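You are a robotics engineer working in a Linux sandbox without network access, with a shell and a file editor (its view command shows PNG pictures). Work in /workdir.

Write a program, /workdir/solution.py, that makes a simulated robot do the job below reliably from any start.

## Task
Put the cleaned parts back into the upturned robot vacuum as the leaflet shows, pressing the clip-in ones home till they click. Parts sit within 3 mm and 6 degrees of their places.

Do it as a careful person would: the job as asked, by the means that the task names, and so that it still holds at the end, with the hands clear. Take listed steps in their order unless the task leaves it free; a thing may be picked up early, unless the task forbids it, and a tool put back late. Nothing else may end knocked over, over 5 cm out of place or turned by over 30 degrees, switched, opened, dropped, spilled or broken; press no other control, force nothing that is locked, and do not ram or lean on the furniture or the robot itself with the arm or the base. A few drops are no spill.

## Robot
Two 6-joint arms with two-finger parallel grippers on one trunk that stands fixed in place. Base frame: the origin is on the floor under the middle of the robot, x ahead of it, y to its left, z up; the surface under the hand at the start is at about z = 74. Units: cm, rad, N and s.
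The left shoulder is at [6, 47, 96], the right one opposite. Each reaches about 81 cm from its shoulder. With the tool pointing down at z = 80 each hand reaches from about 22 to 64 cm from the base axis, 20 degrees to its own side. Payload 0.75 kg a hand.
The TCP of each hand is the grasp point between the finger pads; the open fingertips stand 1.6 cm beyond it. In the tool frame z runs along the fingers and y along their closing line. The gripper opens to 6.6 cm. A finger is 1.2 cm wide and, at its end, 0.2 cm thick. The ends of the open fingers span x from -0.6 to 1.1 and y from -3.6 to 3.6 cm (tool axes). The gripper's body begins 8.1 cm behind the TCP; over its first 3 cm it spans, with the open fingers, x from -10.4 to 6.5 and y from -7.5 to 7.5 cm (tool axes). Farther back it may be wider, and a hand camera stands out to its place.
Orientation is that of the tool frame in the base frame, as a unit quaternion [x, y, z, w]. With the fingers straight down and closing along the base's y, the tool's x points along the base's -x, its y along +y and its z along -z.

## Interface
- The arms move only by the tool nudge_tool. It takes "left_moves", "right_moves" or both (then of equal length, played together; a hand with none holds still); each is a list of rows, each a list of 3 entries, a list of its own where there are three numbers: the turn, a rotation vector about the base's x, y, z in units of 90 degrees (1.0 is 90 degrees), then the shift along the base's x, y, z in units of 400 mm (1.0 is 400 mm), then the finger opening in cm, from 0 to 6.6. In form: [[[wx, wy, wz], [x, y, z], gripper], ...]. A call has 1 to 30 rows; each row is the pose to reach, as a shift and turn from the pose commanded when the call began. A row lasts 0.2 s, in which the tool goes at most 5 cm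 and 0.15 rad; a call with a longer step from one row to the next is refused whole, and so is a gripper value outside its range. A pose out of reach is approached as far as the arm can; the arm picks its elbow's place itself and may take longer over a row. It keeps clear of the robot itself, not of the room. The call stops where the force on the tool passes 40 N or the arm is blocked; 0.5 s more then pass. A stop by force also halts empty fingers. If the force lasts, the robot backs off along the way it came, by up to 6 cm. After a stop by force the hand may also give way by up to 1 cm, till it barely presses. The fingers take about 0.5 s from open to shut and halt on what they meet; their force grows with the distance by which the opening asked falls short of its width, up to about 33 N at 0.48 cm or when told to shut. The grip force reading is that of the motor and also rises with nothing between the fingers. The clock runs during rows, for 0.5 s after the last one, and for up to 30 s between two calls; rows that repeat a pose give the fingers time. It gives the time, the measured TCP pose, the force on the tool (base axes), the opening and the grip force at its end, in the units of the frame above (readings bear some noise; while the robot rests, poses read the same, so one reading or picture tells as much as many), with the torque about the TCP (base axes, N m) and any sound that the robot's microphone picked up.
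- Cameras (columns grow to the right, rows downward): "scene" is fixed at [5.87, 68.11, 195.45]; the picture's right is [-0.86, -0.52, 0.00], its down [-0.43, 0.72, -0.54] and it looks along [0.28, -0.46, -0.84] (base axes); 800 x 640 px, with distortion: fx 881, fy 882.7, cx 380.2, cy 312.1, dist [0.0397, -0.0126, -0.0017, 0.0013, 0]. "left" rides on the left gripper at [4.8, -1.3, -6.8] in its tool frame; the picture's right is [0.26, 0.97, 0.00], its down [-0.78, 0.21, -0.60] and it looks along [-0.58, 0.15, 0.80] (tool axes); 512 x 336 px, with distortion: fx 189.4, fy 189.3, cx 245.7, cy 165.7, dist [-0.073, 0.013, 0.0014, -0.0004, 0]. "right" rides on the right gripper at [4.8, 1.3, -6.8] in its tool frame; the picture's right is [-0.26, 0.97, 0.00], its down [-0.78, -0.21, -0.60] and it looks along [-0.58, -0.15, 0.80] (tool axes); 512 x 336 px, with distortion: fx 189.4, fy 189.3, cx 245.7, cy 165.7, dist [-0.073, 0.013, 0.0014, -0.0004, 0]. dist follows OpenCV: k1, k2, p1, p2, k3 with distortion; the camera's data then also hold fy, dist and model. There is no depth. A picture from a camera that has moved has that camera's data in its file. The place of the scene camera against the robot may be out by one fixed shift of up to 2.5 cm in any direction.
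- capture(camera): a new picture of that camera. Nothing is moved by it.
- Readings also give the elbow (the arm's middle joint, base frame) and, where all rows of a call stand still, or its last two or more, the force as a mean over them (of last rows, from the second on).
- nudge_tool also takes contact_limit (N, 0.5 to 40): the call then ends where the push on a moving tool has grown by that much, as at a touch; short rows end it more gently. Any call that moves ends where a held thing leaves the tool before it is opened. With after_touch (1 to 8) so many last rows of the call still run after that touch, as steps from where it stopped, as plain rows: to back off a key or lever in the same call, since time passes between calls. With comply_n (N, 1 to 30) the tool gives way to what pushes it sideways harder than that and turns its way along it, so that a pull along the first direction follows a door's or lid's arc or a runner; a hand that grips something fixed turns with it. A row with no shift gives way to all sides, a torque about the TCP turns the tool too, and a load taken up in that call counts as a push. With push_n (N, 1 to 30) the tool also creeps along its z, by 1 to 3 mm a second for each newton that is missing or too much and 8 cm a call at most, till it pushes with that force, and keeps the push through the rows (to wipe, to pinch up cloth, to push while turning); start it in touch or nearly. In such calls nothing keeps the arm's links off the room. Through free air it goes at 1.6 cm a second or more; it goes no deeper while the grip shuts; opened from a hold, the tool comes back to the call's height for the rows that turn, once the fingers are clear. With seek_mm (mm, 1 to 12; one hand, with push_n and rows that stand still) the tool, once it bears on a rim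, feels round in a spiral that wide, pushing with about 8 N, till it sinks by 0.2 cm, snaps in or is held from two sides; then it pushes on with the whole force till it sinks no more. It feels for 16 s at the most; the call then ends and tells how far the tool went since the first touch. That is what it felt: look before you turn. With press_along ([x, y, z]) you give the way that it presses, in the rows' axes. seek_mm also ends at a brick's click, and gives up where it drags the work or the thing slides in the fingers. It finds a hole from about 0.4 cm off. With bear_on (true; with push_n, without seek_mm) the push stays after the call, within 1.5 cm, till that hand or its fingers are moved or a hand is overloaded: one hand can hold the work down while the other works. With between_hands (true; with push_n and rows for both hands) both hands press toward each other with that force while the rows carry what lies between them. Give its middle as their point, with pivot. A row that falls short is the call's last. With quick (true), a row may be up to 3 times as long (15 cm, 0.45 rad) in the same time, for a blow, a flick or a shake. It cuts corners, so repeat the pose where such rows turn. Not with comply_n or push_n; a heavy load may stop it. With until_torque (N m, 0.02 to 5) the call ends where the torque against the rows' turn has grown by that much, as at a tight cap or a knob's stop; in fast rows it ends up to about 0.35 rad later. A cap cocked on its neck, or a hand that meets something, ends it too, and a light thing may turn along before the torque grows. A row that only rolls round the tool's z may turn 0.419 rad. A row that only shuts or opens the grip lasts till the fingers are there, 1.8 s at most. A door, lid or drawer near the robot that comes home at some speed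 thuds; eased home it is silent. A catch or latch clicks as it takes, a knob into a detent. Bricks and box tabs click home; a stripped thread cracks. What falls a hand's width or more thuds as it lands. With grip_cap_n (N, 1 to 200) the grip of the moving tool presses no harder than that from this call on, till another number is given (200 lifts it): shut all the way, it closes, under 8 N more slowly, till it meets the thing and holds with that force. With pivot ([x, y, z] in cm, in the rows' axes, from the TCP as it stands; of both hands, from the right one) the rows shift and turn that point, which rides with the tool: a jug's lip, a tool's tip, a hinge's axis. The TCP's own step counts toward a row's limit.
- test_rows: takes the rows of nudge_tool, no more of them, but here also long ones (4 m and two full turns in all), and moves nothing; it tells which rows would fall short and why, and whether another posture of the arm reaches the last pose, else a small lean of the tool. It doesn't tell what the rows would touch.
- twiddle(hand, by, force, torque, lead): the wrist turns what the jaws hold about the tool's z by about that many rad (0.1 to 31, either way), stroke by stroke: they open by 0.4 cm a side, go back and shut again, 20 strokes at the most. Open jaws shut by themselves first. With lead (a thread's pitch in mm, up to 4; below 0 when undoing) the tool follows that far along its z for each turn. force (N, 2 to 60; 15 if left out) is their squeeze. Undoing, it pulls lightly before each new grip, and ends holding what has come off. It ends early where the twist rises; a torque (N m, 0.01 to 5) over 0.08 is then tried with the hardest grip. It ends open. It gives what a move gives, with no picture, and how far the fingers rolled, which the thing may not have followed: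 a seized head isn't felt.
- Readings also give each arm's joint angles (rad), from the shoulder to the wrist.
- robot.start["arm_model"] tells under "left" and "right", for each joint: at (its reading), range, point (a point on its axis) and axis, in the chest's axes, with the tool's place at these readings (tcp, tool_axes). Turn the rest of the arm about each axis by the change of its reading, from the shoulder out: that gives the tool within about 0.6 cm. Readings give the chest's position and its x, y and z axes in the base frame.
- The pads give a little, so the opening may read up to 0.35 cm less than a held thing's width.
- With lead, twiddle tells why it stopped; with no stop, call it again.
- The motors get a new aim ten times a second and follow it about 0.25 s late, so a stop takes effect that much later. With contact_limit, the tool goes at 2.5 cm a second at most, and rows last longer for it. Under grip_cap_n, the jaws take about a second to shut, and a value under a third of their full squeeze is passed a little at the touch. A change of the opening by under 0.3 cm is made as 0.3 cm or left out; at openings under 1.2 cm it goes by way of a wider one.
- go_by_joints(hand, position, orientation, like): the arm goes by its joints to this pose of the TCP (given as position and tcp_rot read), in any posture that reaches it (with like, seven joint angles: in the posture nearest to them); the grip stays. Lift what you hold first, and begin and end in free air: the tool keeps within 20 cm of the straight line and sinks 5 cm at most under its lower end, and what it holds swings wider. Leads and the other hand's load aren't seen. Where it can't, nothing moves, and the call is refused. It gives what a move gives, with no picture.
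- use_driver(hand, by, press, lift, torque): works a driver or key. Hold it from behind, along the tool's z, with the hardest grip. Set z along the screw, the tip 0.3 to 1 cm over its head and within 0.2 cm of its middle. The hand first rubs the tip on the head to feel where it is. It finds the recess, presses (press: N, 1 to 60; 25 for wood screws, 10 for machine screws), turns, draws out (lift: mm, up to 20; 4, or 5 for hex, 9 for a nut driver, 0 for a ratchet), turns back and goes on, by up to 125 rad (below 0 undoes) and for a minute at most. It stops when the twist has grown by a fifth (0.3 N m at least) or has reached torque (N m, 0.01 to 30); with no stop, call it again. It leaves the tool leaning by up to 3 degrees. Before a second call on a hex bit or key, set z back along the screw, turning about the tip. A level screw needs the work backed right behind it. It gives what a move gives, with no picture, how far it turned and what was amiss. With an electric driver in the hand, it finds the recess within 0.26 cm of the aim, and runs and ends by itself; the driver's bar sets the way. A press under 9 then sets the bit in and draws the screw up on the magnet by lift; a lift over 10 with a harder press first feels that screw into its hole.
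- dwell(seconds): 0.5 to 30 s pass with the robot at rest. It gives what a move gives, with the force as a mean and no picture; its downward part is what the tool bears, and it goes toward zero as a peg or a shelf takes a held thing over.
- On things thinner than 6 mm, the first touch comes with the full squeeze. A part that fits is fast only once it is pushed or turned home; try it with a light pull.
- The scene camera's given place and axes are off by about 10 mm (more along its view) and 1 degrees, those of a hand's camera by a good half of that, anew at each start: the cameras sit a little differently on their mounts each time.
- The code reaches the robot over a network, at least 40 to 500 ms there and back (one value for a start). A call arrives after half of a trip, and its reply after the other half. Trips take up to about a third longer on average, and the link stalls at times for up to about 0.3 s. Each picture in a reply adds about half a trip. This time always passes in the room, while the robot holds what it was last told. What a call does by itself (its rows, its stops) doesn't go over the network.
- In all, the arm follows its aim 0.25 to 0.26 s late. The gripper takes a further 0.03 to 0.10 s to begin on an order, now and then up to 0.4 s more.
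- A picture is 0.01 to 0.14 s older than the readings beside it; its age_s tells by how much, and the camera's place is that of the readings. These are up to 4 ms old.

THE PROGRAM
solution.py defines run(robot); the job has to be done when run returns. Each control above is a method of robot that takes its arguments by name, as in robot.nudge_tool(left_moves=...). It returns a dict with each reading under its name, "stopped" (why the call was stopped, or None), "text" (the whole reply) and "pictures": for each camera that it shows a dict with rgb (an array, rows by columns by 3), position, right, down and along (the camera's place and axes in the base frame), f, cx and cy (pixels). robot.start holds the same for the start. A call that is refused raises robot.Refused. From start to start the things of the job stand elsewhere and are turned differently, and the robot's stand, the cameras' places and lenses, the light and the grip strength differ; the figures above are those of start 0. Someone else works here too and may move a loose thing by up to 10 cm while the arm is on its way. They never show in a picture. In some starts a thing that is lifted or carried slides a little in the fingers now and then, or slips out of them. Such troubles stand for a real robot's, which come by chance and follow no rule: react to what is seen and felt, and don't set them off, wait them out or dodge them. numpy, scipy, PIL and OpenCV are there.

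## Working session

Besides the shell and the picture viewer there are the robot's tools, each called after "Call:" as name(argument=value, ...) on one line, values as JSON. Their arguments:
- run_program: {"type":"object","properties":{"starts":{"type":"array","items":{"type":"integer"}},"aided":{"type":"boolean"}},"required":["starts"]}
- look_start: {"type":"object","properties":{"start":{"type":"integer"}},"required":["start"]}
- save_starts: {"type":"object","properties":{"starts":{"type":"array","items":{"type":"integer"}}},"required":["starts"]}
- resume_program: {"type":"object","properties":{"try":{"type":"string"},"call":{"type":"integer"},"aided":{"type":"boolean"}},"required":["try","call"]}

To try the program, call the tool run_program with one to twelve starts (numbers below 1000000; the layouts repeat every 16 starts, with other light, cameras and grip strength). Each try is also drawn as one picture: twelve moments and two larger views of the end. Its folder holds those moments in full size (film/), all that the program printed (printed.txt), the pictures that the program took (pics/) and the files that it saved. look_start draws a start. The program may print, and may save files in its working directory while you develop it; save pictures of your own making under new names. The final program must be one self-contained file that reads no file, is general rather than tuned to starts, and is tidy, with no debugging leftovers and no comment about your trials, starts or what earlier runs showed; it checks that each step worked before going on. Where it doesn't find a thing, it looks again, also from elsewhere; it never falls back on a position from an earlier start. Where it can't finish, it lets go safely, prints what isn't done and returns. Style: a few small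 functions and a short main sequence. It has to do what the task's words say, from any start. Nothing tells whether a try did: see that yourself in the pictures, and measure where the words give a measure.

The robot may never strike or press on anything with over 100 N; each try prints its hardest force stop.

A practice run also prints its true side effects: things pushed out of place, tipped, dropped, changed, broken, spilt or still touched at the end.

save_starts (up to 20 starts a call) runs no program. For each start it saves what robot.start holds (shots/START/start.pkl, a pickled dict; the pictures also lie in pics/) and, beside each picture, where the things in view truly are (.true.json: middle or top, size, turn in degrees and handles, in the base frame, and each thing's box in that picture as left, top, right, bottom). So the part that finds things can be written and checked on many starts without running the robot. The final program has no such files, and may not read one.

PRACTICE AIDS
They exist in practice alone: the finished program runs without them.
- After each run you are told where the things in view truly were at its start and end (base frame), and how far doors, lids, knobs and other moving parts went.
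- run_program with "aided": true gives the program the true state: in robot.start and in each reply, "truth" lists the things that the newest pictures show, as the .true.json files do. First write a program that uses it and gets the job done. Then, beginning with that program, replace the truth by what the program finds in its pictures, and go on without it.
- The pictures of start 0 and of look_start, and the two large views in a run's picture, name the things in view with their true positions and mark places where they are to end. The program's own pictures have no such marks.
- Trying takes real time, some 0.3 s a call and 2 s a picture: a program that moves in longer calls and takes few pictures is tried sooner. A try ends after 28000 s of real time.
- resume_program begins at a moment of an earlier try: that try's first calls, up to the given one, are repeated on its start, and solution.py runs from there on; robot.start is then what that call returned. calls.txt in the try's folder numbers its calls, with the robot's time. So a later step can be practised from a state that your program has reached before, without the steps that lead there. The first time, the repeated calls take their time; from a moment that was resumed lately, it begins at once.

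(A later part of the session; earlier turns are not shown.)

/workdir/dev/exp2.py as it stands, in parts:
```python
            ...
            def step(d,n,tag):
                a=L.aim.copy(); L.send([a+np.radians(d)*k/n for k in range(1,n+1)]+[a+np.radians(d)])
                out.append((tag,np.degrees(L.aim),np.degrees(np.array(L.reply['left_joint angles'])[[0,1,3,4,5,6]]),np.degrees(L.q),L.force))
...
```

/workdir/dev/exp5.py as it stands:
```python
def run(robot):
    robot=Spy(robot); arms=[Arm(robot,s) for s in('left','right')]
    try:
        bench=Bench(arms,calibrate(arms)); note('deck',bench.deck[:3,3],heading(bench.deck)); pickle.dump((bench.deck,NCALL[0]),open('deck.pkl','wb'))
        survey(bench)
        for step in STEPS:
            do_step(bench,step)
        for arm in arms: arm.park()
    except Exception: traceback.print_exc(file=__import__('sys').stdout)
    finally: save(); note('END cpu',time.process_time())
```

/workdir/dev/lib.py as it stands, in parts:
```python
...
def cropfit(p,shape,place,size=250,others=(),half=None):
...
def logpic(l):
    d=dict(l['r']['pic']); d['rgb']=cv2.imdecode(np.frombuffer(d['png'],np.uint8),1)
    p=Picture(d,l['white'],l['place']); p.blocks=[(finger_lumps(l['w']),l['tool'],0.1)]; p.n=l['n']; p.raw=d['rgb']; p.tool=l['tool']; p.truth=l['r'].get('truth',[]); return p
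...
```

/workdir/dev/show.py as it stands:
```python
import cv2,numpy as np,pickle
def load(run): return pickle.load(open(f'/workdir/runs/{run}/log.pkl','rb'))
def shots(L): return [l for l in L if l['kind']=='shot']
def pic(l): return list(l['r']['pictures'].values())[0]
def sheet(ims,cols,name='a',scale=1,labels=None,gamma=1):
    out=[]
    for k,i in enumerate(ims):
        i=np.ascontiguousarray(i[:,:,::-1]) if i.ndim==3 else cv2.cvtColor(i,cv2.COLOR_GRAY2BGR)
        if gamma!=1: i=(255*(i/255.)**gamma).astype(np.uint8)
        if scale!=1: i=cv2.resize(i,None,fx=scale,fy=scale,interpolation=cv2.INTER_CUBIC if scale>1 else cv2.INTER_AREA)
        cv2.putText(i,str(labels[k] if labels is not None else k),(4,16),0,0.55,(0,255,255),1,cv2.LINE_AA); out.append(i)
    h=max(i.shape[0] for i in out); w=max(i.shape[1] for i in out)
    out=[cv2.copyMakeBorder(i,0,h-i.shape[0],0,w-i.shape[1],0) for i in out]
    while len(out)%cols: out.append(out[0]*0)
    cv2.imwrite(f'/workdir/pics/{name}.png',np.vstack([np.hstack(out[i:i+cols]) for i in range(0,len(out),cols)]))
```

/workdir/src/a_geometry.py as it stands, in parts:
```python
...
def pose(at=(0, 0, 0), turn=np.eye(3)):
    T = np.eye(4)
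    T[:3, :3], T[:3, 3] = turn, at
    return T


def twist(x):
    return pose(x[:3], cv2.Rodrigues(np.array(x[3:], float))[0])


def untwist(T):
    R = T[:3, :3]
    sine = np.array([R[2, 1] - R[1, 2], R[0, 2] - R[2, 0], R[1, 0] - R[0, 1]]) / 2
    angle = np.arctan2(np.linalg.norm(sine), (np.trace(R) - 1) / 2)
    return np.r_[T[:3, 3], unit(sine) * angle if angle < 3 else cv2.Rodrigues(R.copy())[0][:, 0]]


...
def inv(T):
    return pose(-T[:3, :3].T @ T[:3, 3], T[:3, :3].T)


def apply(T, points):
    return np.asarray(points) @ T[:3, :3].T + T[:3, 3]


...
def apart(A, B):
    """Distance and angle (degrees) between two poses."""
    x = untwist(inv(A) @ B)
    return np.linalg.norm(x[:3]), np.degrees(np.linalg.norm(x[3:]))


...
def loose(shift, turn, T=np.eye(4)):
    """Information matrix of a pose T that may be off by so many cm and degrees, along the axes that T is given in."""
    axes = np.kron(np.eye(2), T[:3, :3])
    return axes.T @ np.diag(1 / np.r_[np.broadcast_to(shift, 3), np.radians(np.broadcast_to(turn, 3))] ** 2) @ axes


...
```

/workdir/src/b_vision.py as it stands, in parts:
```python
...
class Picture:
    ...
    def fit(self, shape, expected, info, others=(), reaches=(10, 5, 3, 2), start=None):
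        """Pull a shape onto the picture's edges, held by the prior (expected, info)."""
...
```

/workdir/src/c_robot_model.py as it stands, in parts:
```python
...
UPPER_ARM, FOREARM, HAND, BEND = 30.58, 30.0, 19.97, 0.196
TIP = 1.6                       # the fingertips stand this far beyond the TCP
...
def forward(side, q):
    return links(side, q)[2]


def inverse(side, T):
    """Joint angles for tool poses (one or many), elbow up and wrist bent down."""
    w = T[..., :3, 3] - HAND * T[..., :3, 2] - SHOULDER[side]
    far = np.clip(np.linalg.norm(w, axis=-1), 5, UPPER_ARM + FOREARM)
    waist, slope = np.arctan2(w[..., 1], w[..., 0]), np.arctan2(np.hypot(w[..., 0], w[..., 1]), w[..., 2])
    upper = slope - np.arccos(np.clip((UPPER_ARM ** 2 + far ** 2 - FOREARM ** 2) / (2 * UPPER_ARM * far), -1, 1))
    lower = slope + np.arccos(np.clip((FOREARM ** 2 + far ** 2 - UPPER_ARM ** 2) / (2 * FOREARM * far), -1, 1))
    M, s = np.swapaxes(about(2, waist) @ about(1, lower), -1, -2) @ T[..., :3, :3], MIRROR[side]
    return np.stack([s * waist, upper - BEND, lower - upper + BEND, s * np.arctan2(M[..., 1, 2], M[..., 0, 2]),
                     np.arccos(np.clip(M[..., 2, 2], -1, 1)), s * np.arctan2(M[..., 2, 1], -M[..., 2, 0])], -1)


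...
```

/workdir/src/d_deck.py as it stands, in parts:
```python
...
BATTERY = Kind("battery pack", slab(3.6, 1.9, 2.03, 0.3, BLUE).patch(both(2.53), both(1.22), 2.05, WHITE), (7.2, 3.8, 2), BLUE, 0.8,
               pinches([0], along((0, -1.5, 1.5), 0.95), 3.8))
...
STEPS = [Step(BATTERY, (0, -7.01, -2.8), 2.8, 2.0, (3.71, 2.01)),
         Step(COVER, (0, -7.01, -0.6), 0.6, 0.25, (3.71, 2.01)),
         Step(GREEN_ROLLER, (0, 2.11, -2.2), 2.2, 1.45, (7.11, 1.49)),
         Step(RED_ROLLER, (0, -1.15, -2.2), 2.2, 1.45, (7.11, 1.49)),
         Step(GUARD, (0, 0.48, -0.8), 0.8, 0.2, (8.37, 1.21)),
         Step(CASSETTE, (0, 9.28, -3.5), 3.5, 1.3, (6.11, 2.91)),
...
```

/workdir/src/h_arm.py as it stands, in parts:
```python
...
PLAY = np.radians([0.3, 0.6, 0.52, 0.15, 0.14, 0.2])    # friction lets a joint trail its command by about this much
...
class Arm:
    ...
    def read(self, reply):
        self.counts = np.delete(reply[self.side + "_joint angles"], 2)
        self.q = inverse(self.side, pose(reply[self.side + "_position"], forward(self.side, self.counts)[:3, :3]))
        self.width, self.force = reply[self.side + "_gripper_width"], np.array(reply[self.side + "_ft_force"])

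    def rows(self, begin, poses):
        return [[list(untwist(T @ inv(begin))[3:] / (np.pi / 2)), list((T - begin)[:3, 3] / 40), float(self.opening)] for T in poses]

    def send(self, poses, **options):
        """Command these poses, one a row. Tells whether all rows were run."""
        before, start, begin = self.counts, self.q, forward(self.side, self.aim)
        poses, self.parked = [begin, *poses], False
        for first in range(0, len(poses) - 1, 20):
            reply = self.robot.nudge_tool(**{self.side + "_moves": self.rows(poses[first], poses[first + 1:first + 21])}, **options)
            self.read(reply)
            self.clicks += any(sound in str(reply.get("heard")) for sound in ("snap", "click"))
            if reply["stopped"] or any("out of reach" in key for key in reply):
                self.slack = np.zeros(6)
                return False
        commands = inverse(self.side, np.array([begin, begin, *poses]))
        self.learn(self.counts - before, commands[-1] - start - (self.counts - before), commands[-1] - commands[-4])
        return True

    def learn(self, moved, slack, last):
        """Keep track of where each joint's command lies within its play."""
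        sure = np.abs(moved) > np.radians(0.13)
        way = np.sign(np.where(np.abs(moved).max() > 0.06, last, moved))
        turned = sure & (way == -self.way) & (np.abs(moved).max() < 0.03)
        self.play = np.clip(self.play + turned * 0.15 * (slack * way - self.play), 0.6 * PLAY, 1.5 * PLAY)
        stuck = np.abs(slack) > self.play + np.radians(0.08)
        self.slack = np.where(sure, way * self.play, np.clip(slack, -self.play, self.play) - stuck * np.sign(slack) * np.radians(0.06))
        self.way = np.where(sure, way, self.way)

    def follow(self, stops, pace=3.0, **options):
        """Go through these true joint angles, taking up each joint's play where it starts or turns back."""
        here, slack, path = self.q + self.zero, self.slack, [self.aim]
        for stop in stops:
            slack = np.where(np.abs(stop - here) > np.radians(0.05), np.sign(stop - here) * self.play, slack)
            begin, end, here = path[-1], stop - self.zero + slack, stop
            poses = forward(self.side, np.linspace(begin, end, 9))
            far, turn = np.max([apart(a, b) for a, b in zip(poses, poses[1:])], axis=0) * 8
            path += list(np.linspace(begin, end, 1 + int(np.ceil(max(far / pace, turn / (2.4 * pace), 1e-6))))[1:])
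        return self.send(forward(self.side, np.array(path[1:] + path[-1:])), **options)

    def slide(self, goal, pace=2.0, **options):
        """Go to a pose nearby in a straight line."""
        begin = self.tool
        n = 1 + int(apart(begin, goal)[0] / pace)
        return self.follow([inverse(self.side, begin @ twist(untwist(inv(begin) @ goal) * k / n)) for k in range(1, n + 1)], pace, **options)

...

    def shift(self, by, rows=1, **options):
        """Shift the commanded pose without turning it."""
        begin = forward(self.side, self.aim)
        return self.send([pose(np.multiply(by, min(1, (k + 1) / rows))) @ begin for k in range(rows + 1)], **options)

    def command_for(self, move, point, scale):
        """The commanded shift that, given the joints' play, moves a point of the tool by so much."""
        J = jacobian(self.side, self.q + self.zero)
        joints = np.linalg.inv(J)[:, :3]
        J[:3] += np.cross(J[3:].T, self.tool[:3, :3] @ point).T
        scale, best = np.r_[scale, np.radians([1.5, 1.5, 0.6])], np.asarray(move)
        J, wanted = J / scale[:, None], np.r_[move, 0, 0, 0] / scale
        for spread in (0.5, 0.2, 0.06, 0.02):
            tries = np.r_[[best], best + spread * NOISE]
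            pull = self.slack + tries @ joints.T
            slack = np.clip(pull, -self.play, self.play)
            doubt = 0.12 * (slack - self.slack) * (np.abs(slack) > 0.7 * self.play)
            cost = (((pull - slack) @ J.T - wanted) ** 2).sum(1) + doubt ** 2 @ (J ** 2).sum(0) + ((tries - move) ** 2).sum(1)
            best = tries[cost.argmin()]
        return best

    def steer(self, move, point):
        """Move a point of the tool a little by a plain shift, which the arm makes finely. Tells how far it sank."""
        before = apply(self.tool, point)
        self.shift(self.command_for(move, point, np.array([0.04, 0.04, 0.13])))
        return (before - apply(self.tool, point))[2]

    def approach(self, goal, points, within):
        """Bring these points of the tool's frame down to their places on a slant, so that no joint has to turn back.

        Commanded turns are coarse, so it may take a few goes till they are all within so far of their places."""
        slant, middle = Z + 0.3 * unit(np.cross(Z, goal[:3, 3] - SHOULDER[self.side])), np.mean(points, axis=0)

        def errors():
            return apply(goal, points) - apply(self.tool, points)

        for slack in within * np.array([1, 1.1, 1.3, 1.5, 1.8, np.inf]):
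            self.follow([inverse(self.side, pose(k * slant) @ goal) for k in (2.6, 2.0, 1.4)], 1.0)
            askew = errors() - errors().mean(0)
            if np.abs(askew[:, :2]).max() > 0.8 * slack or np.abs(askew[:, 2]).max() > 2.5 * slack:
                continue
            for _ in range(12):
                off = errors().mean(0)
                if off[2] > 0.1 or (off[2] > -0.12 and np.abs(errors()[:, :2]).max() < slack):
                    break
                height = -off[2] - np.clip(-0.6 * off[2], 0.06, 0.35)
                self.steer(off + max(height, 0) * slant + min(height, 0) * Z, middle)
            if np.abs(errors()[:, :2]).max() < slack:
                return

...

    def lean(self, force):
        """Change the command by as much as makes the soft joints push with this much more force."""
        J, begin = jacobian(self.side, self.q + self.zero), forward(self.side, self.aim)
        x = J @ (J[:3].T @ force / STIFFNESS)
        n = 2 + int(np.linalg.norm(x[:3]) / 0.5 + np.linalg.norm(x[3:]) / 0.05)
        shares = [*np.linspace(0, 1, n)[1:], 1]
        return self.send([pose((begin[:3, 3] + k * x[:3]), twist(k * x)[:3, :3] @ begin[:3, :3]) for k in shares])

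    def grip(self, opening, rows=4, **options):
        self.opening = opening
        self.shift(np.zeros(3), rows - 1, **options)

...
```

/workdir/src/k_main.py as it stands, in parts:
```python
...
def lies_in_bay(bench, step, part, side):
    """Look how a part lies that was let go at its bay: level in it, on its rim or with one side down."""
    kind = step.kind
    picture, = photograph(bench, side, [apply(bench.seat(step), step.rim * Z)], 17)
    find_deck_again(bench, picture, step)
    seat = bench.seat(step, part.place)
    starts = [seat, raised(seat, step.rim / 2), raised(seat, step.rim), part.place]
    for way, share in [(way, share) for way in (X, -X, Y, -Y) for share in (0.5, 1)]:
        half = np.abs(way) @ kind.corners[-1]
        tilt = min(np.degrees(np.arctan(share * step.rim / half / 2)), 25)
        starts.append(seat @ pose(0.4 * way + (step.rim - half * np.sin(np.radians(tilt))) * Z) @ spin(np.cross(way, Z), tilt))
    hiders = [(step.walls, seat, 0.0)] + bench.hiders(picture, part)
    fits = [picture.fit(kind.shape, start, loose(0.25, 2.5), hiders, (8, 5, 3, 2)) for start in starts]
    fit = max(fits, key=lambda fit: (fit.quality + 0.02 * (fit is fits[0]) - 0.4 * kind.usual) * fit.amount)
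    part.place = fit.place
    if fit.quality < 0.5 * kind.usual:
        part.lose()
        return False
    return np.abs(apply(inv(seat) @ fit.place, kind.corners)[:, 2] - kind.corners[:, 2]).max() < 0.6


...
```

Call:
run_program(starts=[1,3], aided=true)

```text
start 1: the program ran to its end; ended at 264 s after 141 calls; force stops 0; side effects: none; picture: runs/012_start1/film.png
truly, at the start (base frame, cm): robot vacuum middle [46.2, -8.4, 77.9], turned -89.0 degrees; battery pack middle [41.3, 14.5, 75.0], turned -124.0 degrees; brush roller middle [28.1, -36.5, 75.4], turned 105.0 degrees; brush roller middle [34.8, -33.7, 75.4], turned -86.0 degrees; foam filter middle [35.3, -52.6, 74.6], turned 18.0 degrees; pleated filter middle [47.0, -52.6, 74.7], turned -41.0 degrees; battery cover middle [32.7, 38.8, 74.5], turned 10.0 degrees; drive wheel unit middle [42.0, 25.1, 75.6], turned -141.0 degrees; drive wheel unit middle [47.6, 38.8, 75.6], turned -31.0 degrees; swivel caster middle [32.8, 27.9, 75.7], turned -37.0 degrees; side brush middle [56.2, 17.3, 74.8], turned 81.0 degrees; side brush middle [56.1, 36.4, 74.8], turned 50.0 degrees; roller guard middle [43.9, -35.9, 75.2], turned -101.0 degrees; dust cassette middle [62.6, -32.1, 76.0], turned -157.0 degrees; cassette lid middle [57.5, -51.2, 74.5], turned 109.0 degrees; leaflet middle [74.0, 22.0, 87.3], turned -90.0 degrees
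truly, at the end (base frame, cm): robot vacuum middle [46.2, -8.4, 77.9], turned -89.0 degrees; battery pack middle [39.2, -8.5, 79.2], turned -88.0 degrees; brush roller middle [28.1, -36.5, 75.4], turned 105.0 degrees; brush roller middle [34.8, -33.7, 75.4], turned -86.0 degrees; foam filter middle [35.3, -52.6, 74.6], turned 18.0 degrees; pleated filter middle [47.0, -52.6, 74.7], turned -41.0 degrees; battery cover middle [32.7, 38.8, 74.5], turned 10.0 degrees; drive wheel unit middle [42.0, 25.1, 75.6], turned -141.0 degrees; drive wheel unit middle [47.6, 38.8, 75.6], turned -31.0 degrees; swivel caster middle [32.8, 27.9, 75.7], turned -37.0 degrees; side brush middle [56.2, 17.3, 74.8], turned 81.0 degrees; side brush middle [56.1, 36.4, 74.8], turned 50.0 degrees; roller guard middle [43.9, -35.9, 75.2], turned -101.0 degrees; dust cassette middle [62.6, -32.1, 76.0], turned -157.0 degrees; cassette lid middle [57.5, -51.2, 74.5], turned 109.0 degrees
[52] deck [46.23 -8.34 81.05] -89.10455690459638
[97] choose_route n0 battery pack left w3.8 tilt 25/25 turn 180 from [41. 15.] to [39. -8.]
[105] approach n5 [-0.03 0.02 0.08] rot [ 0.2 0.5 -0.3]
[111] lower n6 above -0.02 off [-0.03 0.11] rot [ 0. 0.3 -0.8] F [-1. 0.1 2. ]
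[114] check n1 q1.13 w3.73 held [0.08 0.05 0.0] [0.8 -0.1 -0.3]
[116] check n0 q1.14 w3.73 held [0.06 0.05 0.01] [0.6 0.2 -0.5]
[116] find_deck_again n0 q0.76 a185 d [0. 0. 0.] | rel [-0.08 0.06 4.8] [1.0 1.4 0.0] TRUE deck xy [-0. -6.9] foot 1.9 yaw 0 tilt 2
[118] check n0 q1.12 w3.73 held [0.05 0.05 0.01] [0.8 0.6 -0.6]
[118] find_deck_again n0 q0.78 a177 d [-0.02 -0. -0.01] | rel [-0.05 0.09 3.67] [-0.1 -0.2 0.5] TRUE deck xy [-0. -6.9] foot 0.8 yaw 0 tilt 1
[132] approach n14 [-0.47 0.09 -0.16] rot [ 0.4 0.7 -0.1]
[135] lower n3 above 0.03 off [-0.1 0.09] rot [0.2 0.7 0.2] F [-4.2 6.3 3.2]
[136] check n0 q1.09 w3.73 held [0.08 0.04 -0.02] [0.5 -0.1 -0.4]
[136] find_deck_again n0 q0.74 a156 d [ 0. -0.01 0.03] | rel [-0.11 -0.09 2.05] [-1.0 0.9 -0.1] TRUE deck xy [-0.1 -7.1] foot -0.9 yaw 0 tilt 1
[141] STOP None [('left hand out of reach, approached as far as the arm can', 'row 1 (row 1: the arm is stretched; short by 0.2 cm and 0.052 rad)')]
Traceback (most recent call last):
  File "solution.py", line 1572, in run
    do_step(bench,step)
    ~~~~~~~^^^^^^^^^^^^
  File "solution.py", line 1472, in do_step
    if lies_in_bay(bench, step, part, side):
       ~~~~~~~~~~~^^^^^^^^^^^^^^^^^^^^^^^^^
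  File "solution.py", line 1527, in g
    n=NCALL[0]; r=f(*a,**k); msg=after(r,*a,**k)
                  ~^^^^^^^^
  File "solution.py", line 1424, in lies_in_bay
    picture, = photograph(bench, side, [apply(bench.seat(step), step.rim * Z)], 17)
               ~~~~~~~~~~^^^^^^^^^^^^^^^^^^^^^^^^^^^^^^^^^^^^^^^^^^^^^^^^^^^^^^^^^^
  File "solution.py", line 1182, in photograph
    arm.travel(choices[0])
    ~~~~~~~~~~^^^^^^^^^^^^
  File "solution.py", line 926, in travel
    raise Trouble(f"the {self.side} arm was stopped on its way")
<run_path>.Trouble: the left arm was stopped on its way
[141] END cpu 15.665215239

start 3: the program ran to its end; ended at 261 s after 155 calls; force stops 0; side effects: none; picture: runs/012_start3/film.png
truly, at the start (base frame, cm): robot vacuum middle [40.8, -12.5, 77.9], turned -90.0 degrees; battery pack middle [29.5, 9.7, 75.0], turned -57.0 degrees; brush roller middle [23.2, -37.3, 75.4], turned 95.0 degrees; brush roller middle [29.6, -42.2, 75.4], turned -91.0 degrees; foam filter middle [23.6, -49.1, 74.6], turned 78.0 degrees; pleated filter middle [26.7, -60.6, 74.7], turned -123.0 degrees; battery cover middle [39.5, 38.1, 74.5], turned 119.0 degrees; drive wheel unit middle [40.3, 13.3, 75.6], turned 126.0 degrees; drive wheel unit middle [26.3, 22.4, 75.6], turned -131.0 degrees; swivel caster middle [22.0, 7.4, 75.7], turned -42.0 degrees; side brush middle [51.4, 9.1, 74.8], turned -61.0 degrees; side brush middle [53.4, 26.9, 74.8], turned 80.0 degrees; roller guard middle [42.7, -43.7, 75.2], turned -98.0 degrees; dust cassette middle [57.3, -43.4, 76.0], turned 150.0 degrees; cassette lid middle [46.4, -60.3, 74.5], turned -31.0 degrees; leaflet middle [69.8, 17.1, 87.3], turned -89.0 degrees
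truly, at the end (base frame, cm): robot vacuum middle [40.8, -12.5, 77.9], turned -90.0 degrees; battery pack middle [33.8, -12.6, 79.2], turned -89.0 degrees; brush roller middle [23.2, -37.3, 75.4], turned 95.0 degrees; brush roller middle [29.6, -42.2, 75.4], turned -91.0 degrees; foam filter middle [23.6, -49.1, 74.6], turned 78.0 degrees; pleated filter middle [26.7, -60.6, 74.7], turned -123.0 degrees; battery cover middle [39.5, 38.1, 74.5], turned 119.0 degrees; drive wheel unit middle [40.3, 13.3, 75.6], turned 126.0 degrees; drive wheel unit middle [26.3, 22.4, 75.6], turned -131.0 degrees; swivel caster middle [22.0, 7.4, 75.7], turned -42.0 degrees; side brush middle [51.4, 9.1, 74.8], turned -61.0 degrees; side brush middle [53.4, 26.9, 74.8], turned 80.0 degrees; roller guard middle [42.7, -43.7, 75.2], turned -98.0 degrees; dust cassette middle [57.3, -43.4, 76.0], turned 150.0 degrees; cassette lid middle [46.4, -60.3, 74.5], turned -31.0 degrees
1.21 -12.72  81.03] -89.74655918353176
[98] choose_route n0 battery pack right w3.8 tilt -15/-15 turn 180 from [30. 9.] to [ 34. -13.]
[108] approach n5 [-0.04 0.08 0.11] rot [-0.6 0.5 0.2]
[113] lower n5 above -0.16 off [-0.18 -0.08] rot [-0.4 0.4 -0.2] F [2.5 5.2 0.4]
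[116] check n1 q1.04 w3.74 held [-0.07 -0.01 -0.29] [-0.0 -0.1 0.6]
[119] check n0 q1.01 w3.74 held [-0.06 0.0 -0.32] [-0.4 0.0 1.0]
[119] find_deck_again n0 q0.73 a297 d [0. 0. 0.] | rel [-0.33 0.05 7.02] [1.1 0.4 -0.6] TRUE deck xy [-0.2 -7. ] foot 4.1 yaw 0 tilt 2
[121] check n0 q1.01 w3.74 held [-0.02 0.0 -0.38] [-1.4 0.3 1.3]
[121] find_deck_again n0 q0.79 a232 d [-0.04 0.01 -0.01] | rel [0.26 0.17 3.63] [-1.1 -0.2 -0.4] TRUE deck xy [ 0.3 -6.8] foot 0.7 yaw 0 tilt 0
[126] approach n5 [ 0.01 -0.05 -0.05] rot [-0.5 0.7 0.2]
[136] lower n10 above 0.37 off [-0.15 -0. ] rot [-1.2 1.3 0.3] F [-0.3 -1.8 -4.2]
[137] check n0 q0.99 w3.74 held [-0.02 0.0 -0.38] [-1.0 0.4 1.0]
[137] find_deck_again n0 q0.78 a208 d [ 0.03 -0.02 -0.01] | rel [-0.02 -0.12 2.74] [-0.8 -1.3 0.5] TRUE deck xy [ 0. -7.1] foot -0.2 yaw 1 tilt 1
[139] check n0 q1.00 w3.74 held [-0.01 0.01 -0.42] [-2.0 0.6 1.6]
[139] find_deck_again n0 q0.78 a227 d [0. 0.02 0.01] | rel [0.01 -0.14 3.6] [-1.1 -0.6 -0.4] TRUE deck xy [ 0. -7.1] foot 0.7 yaw 0 tilt 1
[146] approach n7 [ 0.07 -0. -0.07] rot [ 0.5 -0.2 0.1]
[149] lower n3 above -0.00 off [ 0.01 -0.01] rot [ 0.4 -0.3 -0.1] F [ 0. -1.5 5.7]
[150] check n0 q1.03 w3.74 held [-0.06 -0.01 -0.34] [-1.4 0.3 1.2]
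[150] find_deck_again n0 q0.75 a205 d [-0.04 -0.01 0. ] | rel [-0.01 0.07 2.38] [1.0 0.7 0.2] TRUE deck xy [ 0.1 -7. ] foot -0.6 yaw 1 tilt 3
[155] find_deck_again n0 q0.80 a470 d [ 0.08 0.03 -0. ]
[155] lies_in_bay n2 False [-0.03 0.65 1.24] [12.1 -1.7 0.8] TRUE deck xy [ 0.1 -7. ] foot -2.8 yaw 1 tilt 0 vac [40.8, -12.5] -90.0
Traceback (most recent call last):
  File "solution.py", line 1572, in run
    do_step(bench,step)
    ~~~~~~~^^^^^^^^^^^^
  File "solution.py", line 1464, in do_step
    side, grasp, place, turn = choose_route(bench, step, part, shunned)
                               ~~~~~~~~~~~~^^^^^^^^^^^^^^^^^^^^^^^^^^^^
  File "solution.py", line 1527, in g
    n=NCALL[0]; r=f(*a,**k); msg=after(r,*a,**k)
                  ~^^^^^^^^
  File "solution.py", line 1416, in choose_route
    raise Trouble(f"no way was found to bring the {step.kind.name} to its place")
<run_path>.Trouble: no way was found to bring the battery pack to its place
[155] END cpu 16.198483475
```

```bash
cd /workdir/dev; cat > q.py <<'E'
from lib import *
L=load('012_start1'); print([ (l['n'],l['r']['left_joint angles']) for l in L if l['n'] in (139,140,141)])
L=load('012_start3'); l=[l for l in L if l['n']==155][0]; p=logpic(l); deck=l['fits'][0][1]; step=STEPS[0]; seat=deck@step.seat
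hid=[(step.walls,seat,0.)]
f=p.fit(BATTERY.shape,seat,loose(.25,2.5),hid,(8,5,3,2)); print(f.quality,f.amount,untwist(inv(seat)@f.place))
g=p.fit(BATTERY.shape,l['fits'][1][1],loose(.25,2.5),hid,(3,2)); print(g.quality,g.amount)
sheet([cropfit(p,BATTERY.shape,T,500,hid,half=60) for T in (seat,f.place,g.place)],3)
E
python3 q.py 2>&1 | grep -v -i warn
```

```text
[(139, [0.942, 0.942, 0.0, 0.778, 0.284, 1.124, 2.424]), (140, [0.988, 1.114, 0.0, 0.26, 0.14, 1.546, 0.801]), (141, [0.99, 1.112, 0.0, 0.26, 0.134, 1.555, 0.75])]
0.8353646667152399 66.97481861238707 [-0.128  0.24  -0.386  0.026  0.027  0.008]
0.7599794987402677 90.02126700179326
```

View /workdir/pics/a.png

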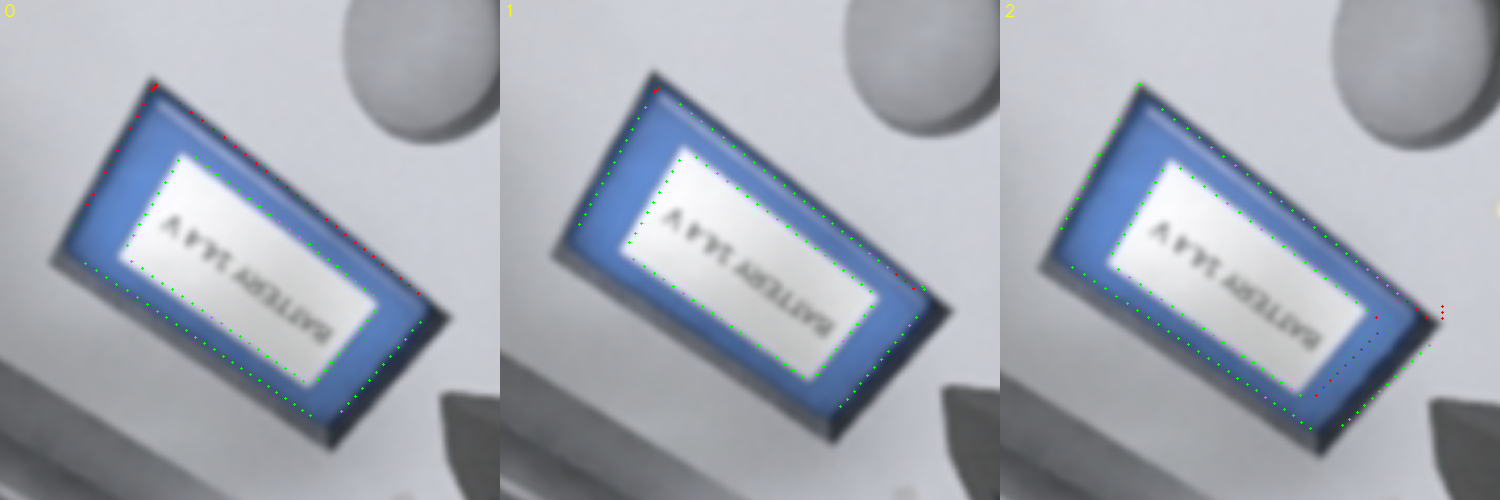

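```bash
cd /workdir/dev; cat >> lib.py <<'E'
def moves(run,a,b,L=None):
    L=L or load(run); prev=None
    for l in L:
        if not a-1<=l['n']<=b or l['call']!='nudge_tool' or 'tool' not in l: continue
        s=l['side']; r=l['r']; tip=apply(l['tool'],TIP*Z); mv=np.array(l['args'][s+'_moves'][-1][1])*40; c=np.delete(r[s+'_joint angles'],2)
        if prev is not None: print(l['n'],len(l['args'][s+'_moves']),'cmd',mv.round(2),'mv',(tip-prev[0]).round(2),'tip',tip.round(2),'dq',np.degrees(c-prev[1]).round(1),'F',r[s+'_ft_force'])
        prev=tip,c
E
cat > q.py <<'E'
from lib import *
moves('012_start1',119,135); print(); moves('012_start3',122,149)
E
python3 q.py 2>&1 | sed 's/  */ /g'
```

```text
120 2 cmd [-0.77 -0.29 -0.27] mv [-1.02 -0.25 -0.86] tip [38.58 -8.22 82.5 ] dq [ 0.9 0. 1.6 0. -1.3 -0.1] F [4.6, -5.9, -0.5]
121 2 cmd [ 1.01 0.22 -0.52] mv [ 0.44 0.16 -0.28] tip [39.01 -8.06 82.22] dq [-0.5 0.8 -0.9 0.2 0.5 -0.4] F [-8.4, 10.9, -0.7]
122 10 cmd [0.07 0.13 1.07] mv [0.79 0.31 0.72] tip [39.8 -7.75 82.94] dq [-0.7 -0.1 -1.4 -0.3 1.4 0.9] F [5.1, -6.2, -1.5]
123 2 cmd [-0.97 -0.43 -0.41] mv [-1.17 -0.5 -0.72] tip [38.63 -8.25 82.22] dq [ 1.2 0. 1.4 0. -1.3 0.2] F [5.8, -8.5, -1.6]
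124 9 cmd [0.79 0.51 0.22] mv [1.1 0.48 1.08] tip [39.73 -7.78 83.3 ] dq [-1.1 -0.3 -1.5 -0.2 1.6 0.2] F [2.8, -4.0, -0.8]
125 2 cmd [-0.8 -0.3 -0.72] mv [-0.98 -0.34 -0.97] tip [38.76 -8.12 82.33] dq [ 1. 0. 1.9 0. -1.8 0. ] F [3.7, -4.0, -0.4]
126 2 cmd [ 0.78 0.13 -0.74] mv [ 0.04 -0.13 -0.21] tip [38.79 -8.25 82.12] dq [-0.1 0.6 -0.7 0.4 0. -0.3] F [-7.7, 8.9, 1.8]
127 10 cmd [0.39 0.36 1.22] mv [1.22 0.79 0.56] tip [40.01 -7.46 82.68] dq [-1.3 -0.1 -1.2 -0.5 1.8 0. ] F [4.0, -3.9, -0.6]
128 2 cmd [-1.2 -0.7 -0.49] mv [-1.43 -0.89 -0.52] tip [38.58 -8.35 82.17] dq [ 1.7 0. 1.2 -0.1 -1.6 0.8] F [5.3, -5.8, -0.5]
129 9 cmd [0.87 0.59 0.47] mv [1.17 0.71 0.77] tip [39.75 -7.65 82.94] dq [-1.4 -0.4 -0.8 0.3 1.3 -1. ] F [3.3, -4.3, 0.1]
130 2 cmd [-0.89 -0.47 -0.73] mv [-1.05 -0.56 -0.71] tip [38.71 -8.21 82.23] dq [ 1.1 0. 1.5 0. -1.7 0. ] F [3.3, -4.6, -0.6]
131 9 cmd [0.77 0.42 0.53] mv [0.87 0.41 0.8 ] tip [39.57 -7.79 83.03] dq [-1. 0. -1.5 0.4 1.7 0.3] F [-0.6, 1.0, -0.7]
132 2 cmd [-0.69 -0.32 -0.68] mv [-0.77 -0.27 -0.82] tip [38.8 -8.06 82.21] dq [ 0.8 0. 1.5 0. -1.5 -0.1] F [2.9, -4.0, 0.5]
133 2 cmd [ 0.1 -0.14 -0.87] mv [ 0.05 -0.16 -0.12] tip [38.85 -8.22 82.08] dq [ 0. 0.2 0. 0.3 -0.6 0. ] F [-5.9, 7.4, 4.0]
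134 2 cmd [ 0.49 0.24 -0.27] mv [ 0.3 0.17 -0.67] tip [39.15 -8.05 81.41] dq [-0.4 0.8 -0.2 0.1 -0.3 -0.4] F [-5.4, 5.9, -0.2]
135 2 cmd [-0.09 -0.03 -0.33] mv [ 0.01 0. -0.11] tip [39.16 -8.05 81.3 ] dq [ 0. 0.1 0. 0. -0.1 -0.2] F [-4.2, 6.3, 3.2]

123 2 cmd [ 0.2 -0.34 -0.88] mv [ 0.16 -0.4 -0.84] tip [ 34.04 -13.87 82.73] dq [-0.7 0.7 0.8 0.7 -1.4 -1.3] F [-0.7, 1.0, 0.7]
124 2 cmd [-0.08 0.21 -0.48] mv [ 0.07 0.05 -0.5 ] tip [ 34.11 -13.83 82.22] dq [ 0. 0.8 0. 0.1 -0.8 0. ] F [0.8, 0.6, 0.9]
125 2 cmd [0.7 0.28 0.36] mv [ 0.07 0.06 -0.11] tip [ 34.18 -13.77 82.12] dq [ 0. 0.6 -0.9 0. 1.1 0. ] F [-4.5, -3.9, -1.2]
126 2 cmd [ 0.09 -0.03 -0.05] mv [ 0.06 -0.06 -0.02] tip [ 34.24 -13.83 82.1 ] dq [-0.2 0.1 -0.1 0. 0. -0.1] F [-4.5, -3.6, -0.5]
127 2 cmd [-0.15 0.28 -0.33] mv [ 0.1 0.06 -0.4 ] tip [ 34.34 -13.77 81.7 ] dq [ 0. 0.6 -0.2 0. -0.3 0. ] F [-3.8, -3.5, -0.3]
128 2 cmd [-0.11 0.04 0.33] mv [-0.02 -0.02 0.01] tip [ 34.32 -13.8 81.7 ] dq [ 0. 0. 0. -0.1 0.2 0. ] F [-1.0, -2.8, -3.1]
129 2 cmd [-0.09 0.06 0.1 ] mv [-0.08 0.03 0.02] tip [ 34.24 -13.77 81.72] dq [ 0.2 0. 0. -0.1 0.1 0.2] F [-1.4, -2.3, -2.3]
130 2 cmd [ 0.02 0.01 -0.12] mv [-0.06 0.08 0. ] tip [ 34.18 -13.69 81.72] dq [ 0.1 0. -0.1 0. 0. 0.1] F [-1.8, -3.5, -2.3]
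131 2 cmd [ 0.01 0. -0.03] mv [0.02 0.02 0.02] tip [ 34.2 -13.67 81.74] dq [0. 0. 0. 0. 0. 0.] F [-2.1, -2.8, -1.3]
132 2 cmd [ 0. -0. -0.] mv [0.01 0.02 0.02] tip [ 34.21 -13.65 81.76] dq [0. 0. 0. 0. 0. 0.] F [-0.9, -2.5, -1.7]
133 2 cmd [ 0. 0. -0.] mv [0.01 0.01 0.01] tip [ 34.22 -13.64 81.77] dq [ 0. 0. -0.1 0. 0. 0. ] F [-2.2, -1.5, -2.0]
134 2 cmd [ 0. 0. -0.] mv [0.02 0.03 0.02] tip [ 34.24 -13.61 81.79] dq [0. 0. 0. 0. 0. 0.] F [-1.5, -2.5, -1.6]
135 2 cmd [ 0. 0. -0.] mv [0.01 0.01 0.02] tip [ 34.25 -13.6 81.81] dq [0. 0. 0. 0. 0. 0.] F [-1.8, -2.1, -1.7]
136 2 cmd [0. 0. 0.6] mv [-0.15 -0.17 -0.02] tip [ 34.09 -13.77 81.8 ] dq [ 0. 0. -0.1 -0.3 0.8 0.4] F [-0.3, -1.8, -4.2]
138 2 cmd [-0.21 -0.56 0.53] mv [ 0.02 -0.03 0.8 ] tip [ 34.11 -13.8 82.6 ] dq [ 0. -1.5 0.7 0. -0.5 0.4] F [4.9, 4.8, -2.5]
140 7 cmd [-0.29 0.12 0.29] mv [-0.15 0.36 1.28] tip [ 33.96 -13.44 83.88] dq [ 0.6 -2. 0.5 -0.3 -0.2 0.4] F [0.1, 0.7, 1.7]
141 2 cmd [-0.08 -0.2 -0.7 ] mv [-0.11 -0.17 -0.63] tip [ 33.85 -13.6 83.25] dq [-0.1 0.4 0.9 0.5 -1.3 -0.7] F [0.8, 0.9, 1.2]
142 2 cmd [ 0.38 -0.24 -0.46] mv [ 0.34 -0.3 -0.54] tip [ 34.19 -13.9 82.7 ] dq [-0.6 0.8 0. 0.4 -0.5 -1.1] F [-0.6, 0.6, 1.6]
143 2 cmd [-0.22 0.31 -0.37] mv [ 0.1 0.09 -0.38] tip [ 34.29 -13.81 82.32] dq [ 0. 0.5 0.1 0. -0.7 0. ] F [1.4, -0.1, 0.8]
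144 2 cmd [-0.02 0.13 -0.06] mv [-0.12 0.05 -0.12] tip [ 34.17 -13.76 82.2 ] dq [ 0.2 0.2 0. 0. -0.1 0. ] F [-0.4, -0.9, 0.7]
145 2 cmd [ 0.22 -0.27 -0.14] mv [-0.04 0.03 -0.14] tip [ 34.13 -13.73 82.06] dq [ 0. 0.1 0. 0.2 -0.1 -0.1] F [0.1, 0.9, 0.9]
146 2 cmd [ 0.12 -0.14 -0.11] mv [ 0.18 -0.08 -0.05] tip [ 34.31 -13.81 82.01] dq [-0.3 0.1 0. 0.2 -0.2 -0.5] F [-0.3, 1.4, 0.1]
147 2 cmd [-0.29 0.17 -0.36] mv [-0.05 -0.09 -0.32] tip [ 34.27 -13.9 81.69] dq [ 0. 0.3 0.4 0.1 -0.7 0. ] F [0.8, 1.2, 0.6]
148 2 cmd [-0.07 0.11 -0.19] mv [-0. 0.01 -0.19] tip [ 34.26 -13.89 81.5 ] dq [ 0.1 0.3 0. 0. -0.2 0. ] F [0.2, 0.3, 1.0]
149 2 cmd [-0.04 0.07 -0.15] mv [-0.01 0.07 -0.07] tip [ 34.26 -13.82 81.43] dq [ 0. 0.1 0. 0. -0.2 0. ] F [0.0, -1.5, 5.7]
```

```bash
cd /workdir; cat > dev/ed.py <<'E'
def sub(f,a,b,cnt=1):
    f='/workdir/src/'+f if '/' not in f else f
    s=open(f).read(); assert a in s,(f,a); open(f,'w').write(s.replace(a,b,cnt))
def between(f,a,b,new):
    f='/workdir/src/'+f if '/' not in f else f
    s=open(f).read(); i=s.index(a); j=s.index(b,i) if b else len(s); open(f,'w').write(s[:i]+new+s[j:])
E
cd dev; python3 - <<'E'
from ed import *
sub('c_robot_model.py','''def inverse(side, T):
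    """Joint angles for tool poses (one or many), elbow up and wrist bent down."""''','''def inverse(side, T, reach=60.0):
    """Joint angles for tool poses (one or many), elbow up and wrist bent down. What is too far is drawn in."""''')
sub('c_robot_model.py','5, UPPER_ARM + FOREARM)','5, reach)')
f='h_arm.py'
sub(f,"forward(self.side, self.counts)[:3, :3]))","forward(self.side, self.counts)[:3, :3]), UPPER_ARM + FOREARM)")
between(f,"    def send(","    def slide(",'''    def send(self, poses, **options):
        """Command these poses, one a row. Tells whether all rows were run."""
        poses, self.parked = [forward(self.side, self.aim), *poses], False
        for first in range(0, len(poses) - 1, 20):
            reply = self.robot.nudge_tool(**{self.side + "_moves": self.rows(poses[first], poses[first + 1:first + 21])}, **options)
            self.read(reply)
            self.clicks += any(sound in str(reply.get("heard")) for sound in ("snap", "click"))
            if reply["stopped"] or any("out of reach" in key for key in reply):
                self.slack = np.zeros(6)
                return False
        return True

    def nudge(self, end, rows, **options):
        """Change the command in a straight line, and keep track of where each joint's command lies within its play."""
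        before, start, begin = self.counts, self.q, forward(self.side, self.aim)
        change = untwist(inv(begin) @ end)
        if not self.send([begin @ twist(change * min(1, k / rows)) for k in range(1, rows + 2)], **options):
            return False
        moved = self.counts - before
        slack, sure, way = inverse(self.side, end, UPPER_ARM + FOREARM) - start - moved, np.abs(moved) > np.radians(0.13), np.sign(moved)
        turned = sure & (way == -self.way) & (np.abs(moved).max() < 0.04)
        self.play = np.clip(self.play + turned * 0.2 * (slack * way - self.play), 0.6 * PLAY, 1.6 * PLAY)
        stuck = np.abs(slack) > self.play + np.radians(0.08)
        self.slack = np.where(sure, way * self.play, np.clip(slack, -self.play, self.play) - stuck * np.sign(slack) * np.radians(0.06))
        self.way = np.where(sure, way, self.way)
        return True

    def follow(self, stops, pace=3.0):
        """Go through these true joint angles, taking up each joint's play where it starts or turns back."""
        here, slack, path = self.q + self.zero, self.slack, [self.aim]
        for stop in stops:
            slack = np.where(np.abs(stop - here) > np.radians(0.05), np.sign(stop - here) * self.play, slack)
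            begin, end, here = path[-1], stop - self.zero + slack, stop
            poses = forward(self.side, np.linspace(begin, end, 9))
            far, turn = np.max([apart(a, b) for a, b in zip(poses, poses[1:])], axis=0) * 8
            path += list(np.linspace(begin, end, 1 + int(np.ceil(max(far / pace, turn / (2.4 * pace), 1e-6))))[1:])
        if not self.send(forward(self.side, np.array(path[1:] + path[-1:]))):
            return False
        self.slack, self.way = slack, np.sign(slack)
        return True

''')
sub(f,"def slide(self, goal, pace=2.0, **options):","def slide(self, goal, pace=2.0):")
sub(f,"for k in range(1, n + 1)], pace, **options)","for k in range(1, n + 1)], pace)")
between(f,"    def shift(","    def command_for(",'''    def shift(self, by, rows=1, **options):
        """Shift the commanded pose without turning it."""
        return self.nudge(pose(by) @ forward(self.side, self.aim), rows, **options)

''')
sub(f,"doubt = 0.12 * (slack","doubt = 0.08 * (slack")
sub(f,"np.array([0.04, 0.04, 0.13])","np.array([0.045, 0.045, 0.1])")
between(f,"        for slack in within","    def lean(",'''        for slack in within * np.array([1, 1.1, 1.2, 1.35, 1.5, 1.8, 2.2, 3]):
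            self.follow([inverse(self.side, pose(k * slant) @ goal) for k in (2.9, 2.3, 1.7)], 1.0)
            askew = errors() - errors().mean(0)
            if np.abs(askew[:, :2]).max() > 0.8 * slack or np.abs(askew[:, 2]).max() > 2.5 * slack:
                continue
            for _ in range(12):
                off = errors().mean(0)
                if off[2] > 0.1 or (off[2] > -0.15 and np.abs(errors()[:, :2]).max() < slack):
                    break
                step = np.clip(-0.5 * off[2], 0.05, 0.4)
                self.steer(np.r_[off[:2] * min(1, 1.4 * step / max(-off[2], 0.01)), -step], middle)
            if np.abs(errors()[:, :2]).max() < slack:
                return

    def lower(self, goal, point=TIP * Z):
        """Lower a point of the tool to its place, or until something bears it. Tells how far above the place it is."""
        wound, free = 0.0, self.force[2]
        for _ in range(30):
            before = apply(self.tool, point)
            off = apply(goal, point) - before
            if off[2] > -0.06 or wound > 1.5 or (wound > 0.3 and self.force[2] > free + 3.5):
                break
            step = np.clip(-0.7 * off[2], 0.12, 0.35)
            if wound < 0.3:
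                self.steer(np.r_[np.clip(off[:2], -0.12, 0.12), -step], point)
            else:
                self.shift(-step * Z)
            sunk = (before - apply(self.tool, point))[2]
            wound = max(0.0, wound + step - sunk - 0.03) * (sunk < 0.8 * step)
            free += 0.4 * (self.force[2] - free) * (sunk > 0.6 * step)
        above = (apply(self.tool, point) - apply(goal, point))[2]
        if wound > 0.3:
            self.shift(min(wound, 0.6) * Z)
        return above

''')
between(f,"    def steer(","    def approach(",'''    def steer(self, move, point):
        """Move a point of the tool a little by a plain shift, which the arm makes finely."""
        self.shift(self.command_for(move, point, np.array([0.045, 0.045, 0.1])))

''')
between(f,"        n = 2 + int(np.linalg.norm(x[:3])","    def grip(",'''        rows = 1 + int(np.linalg.norm(x[:3]) / 0.5 + np.linalg.norm(x[3:]) / 0.05)
        return self.nudge(pose(begin[:3, 3] + x[:3], twist(x)[:3, :3] @ begin[:3, :3]), rows)

''')
sub('k_main.py',"fit = max(fits, key=lambda fit: (fit.quality + 0.02 * (fit is fits[0]) - 0.4 * kind.usual) * fit.amount)","fit = max(fits, key=lambda fit: fit.quality * min(1, fit.amount / 25) + 0.06 * (fit is fits[0]))")
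sub('k_main.py',"return np.abs(apply(inv(seat) @ fit.place, kind.corners)[:, 2] - kind.corners[:, 2]).max() < 0.6","return (apply(inv(seat) @ fit.place, kind.corners) - kind.corners)[:, 2].max() < 0.6")
E
cat > q.py <<'E'
from lib import *
B=forward('left',np.array([.7,.5,1.2,.1,1.3,.3])); end=pose((.3,.2,-.5))@B; ch=untwist(inv(B)@end); print(np.abs(untwist((B@twist(ch))@inv(B))[3:]).max())
E
python3 q.py; cd ..; dev/build.sh dev/hooks.py dev/trace.py dev/exp5.py
```

```text
0.0
1581 solution.py
```

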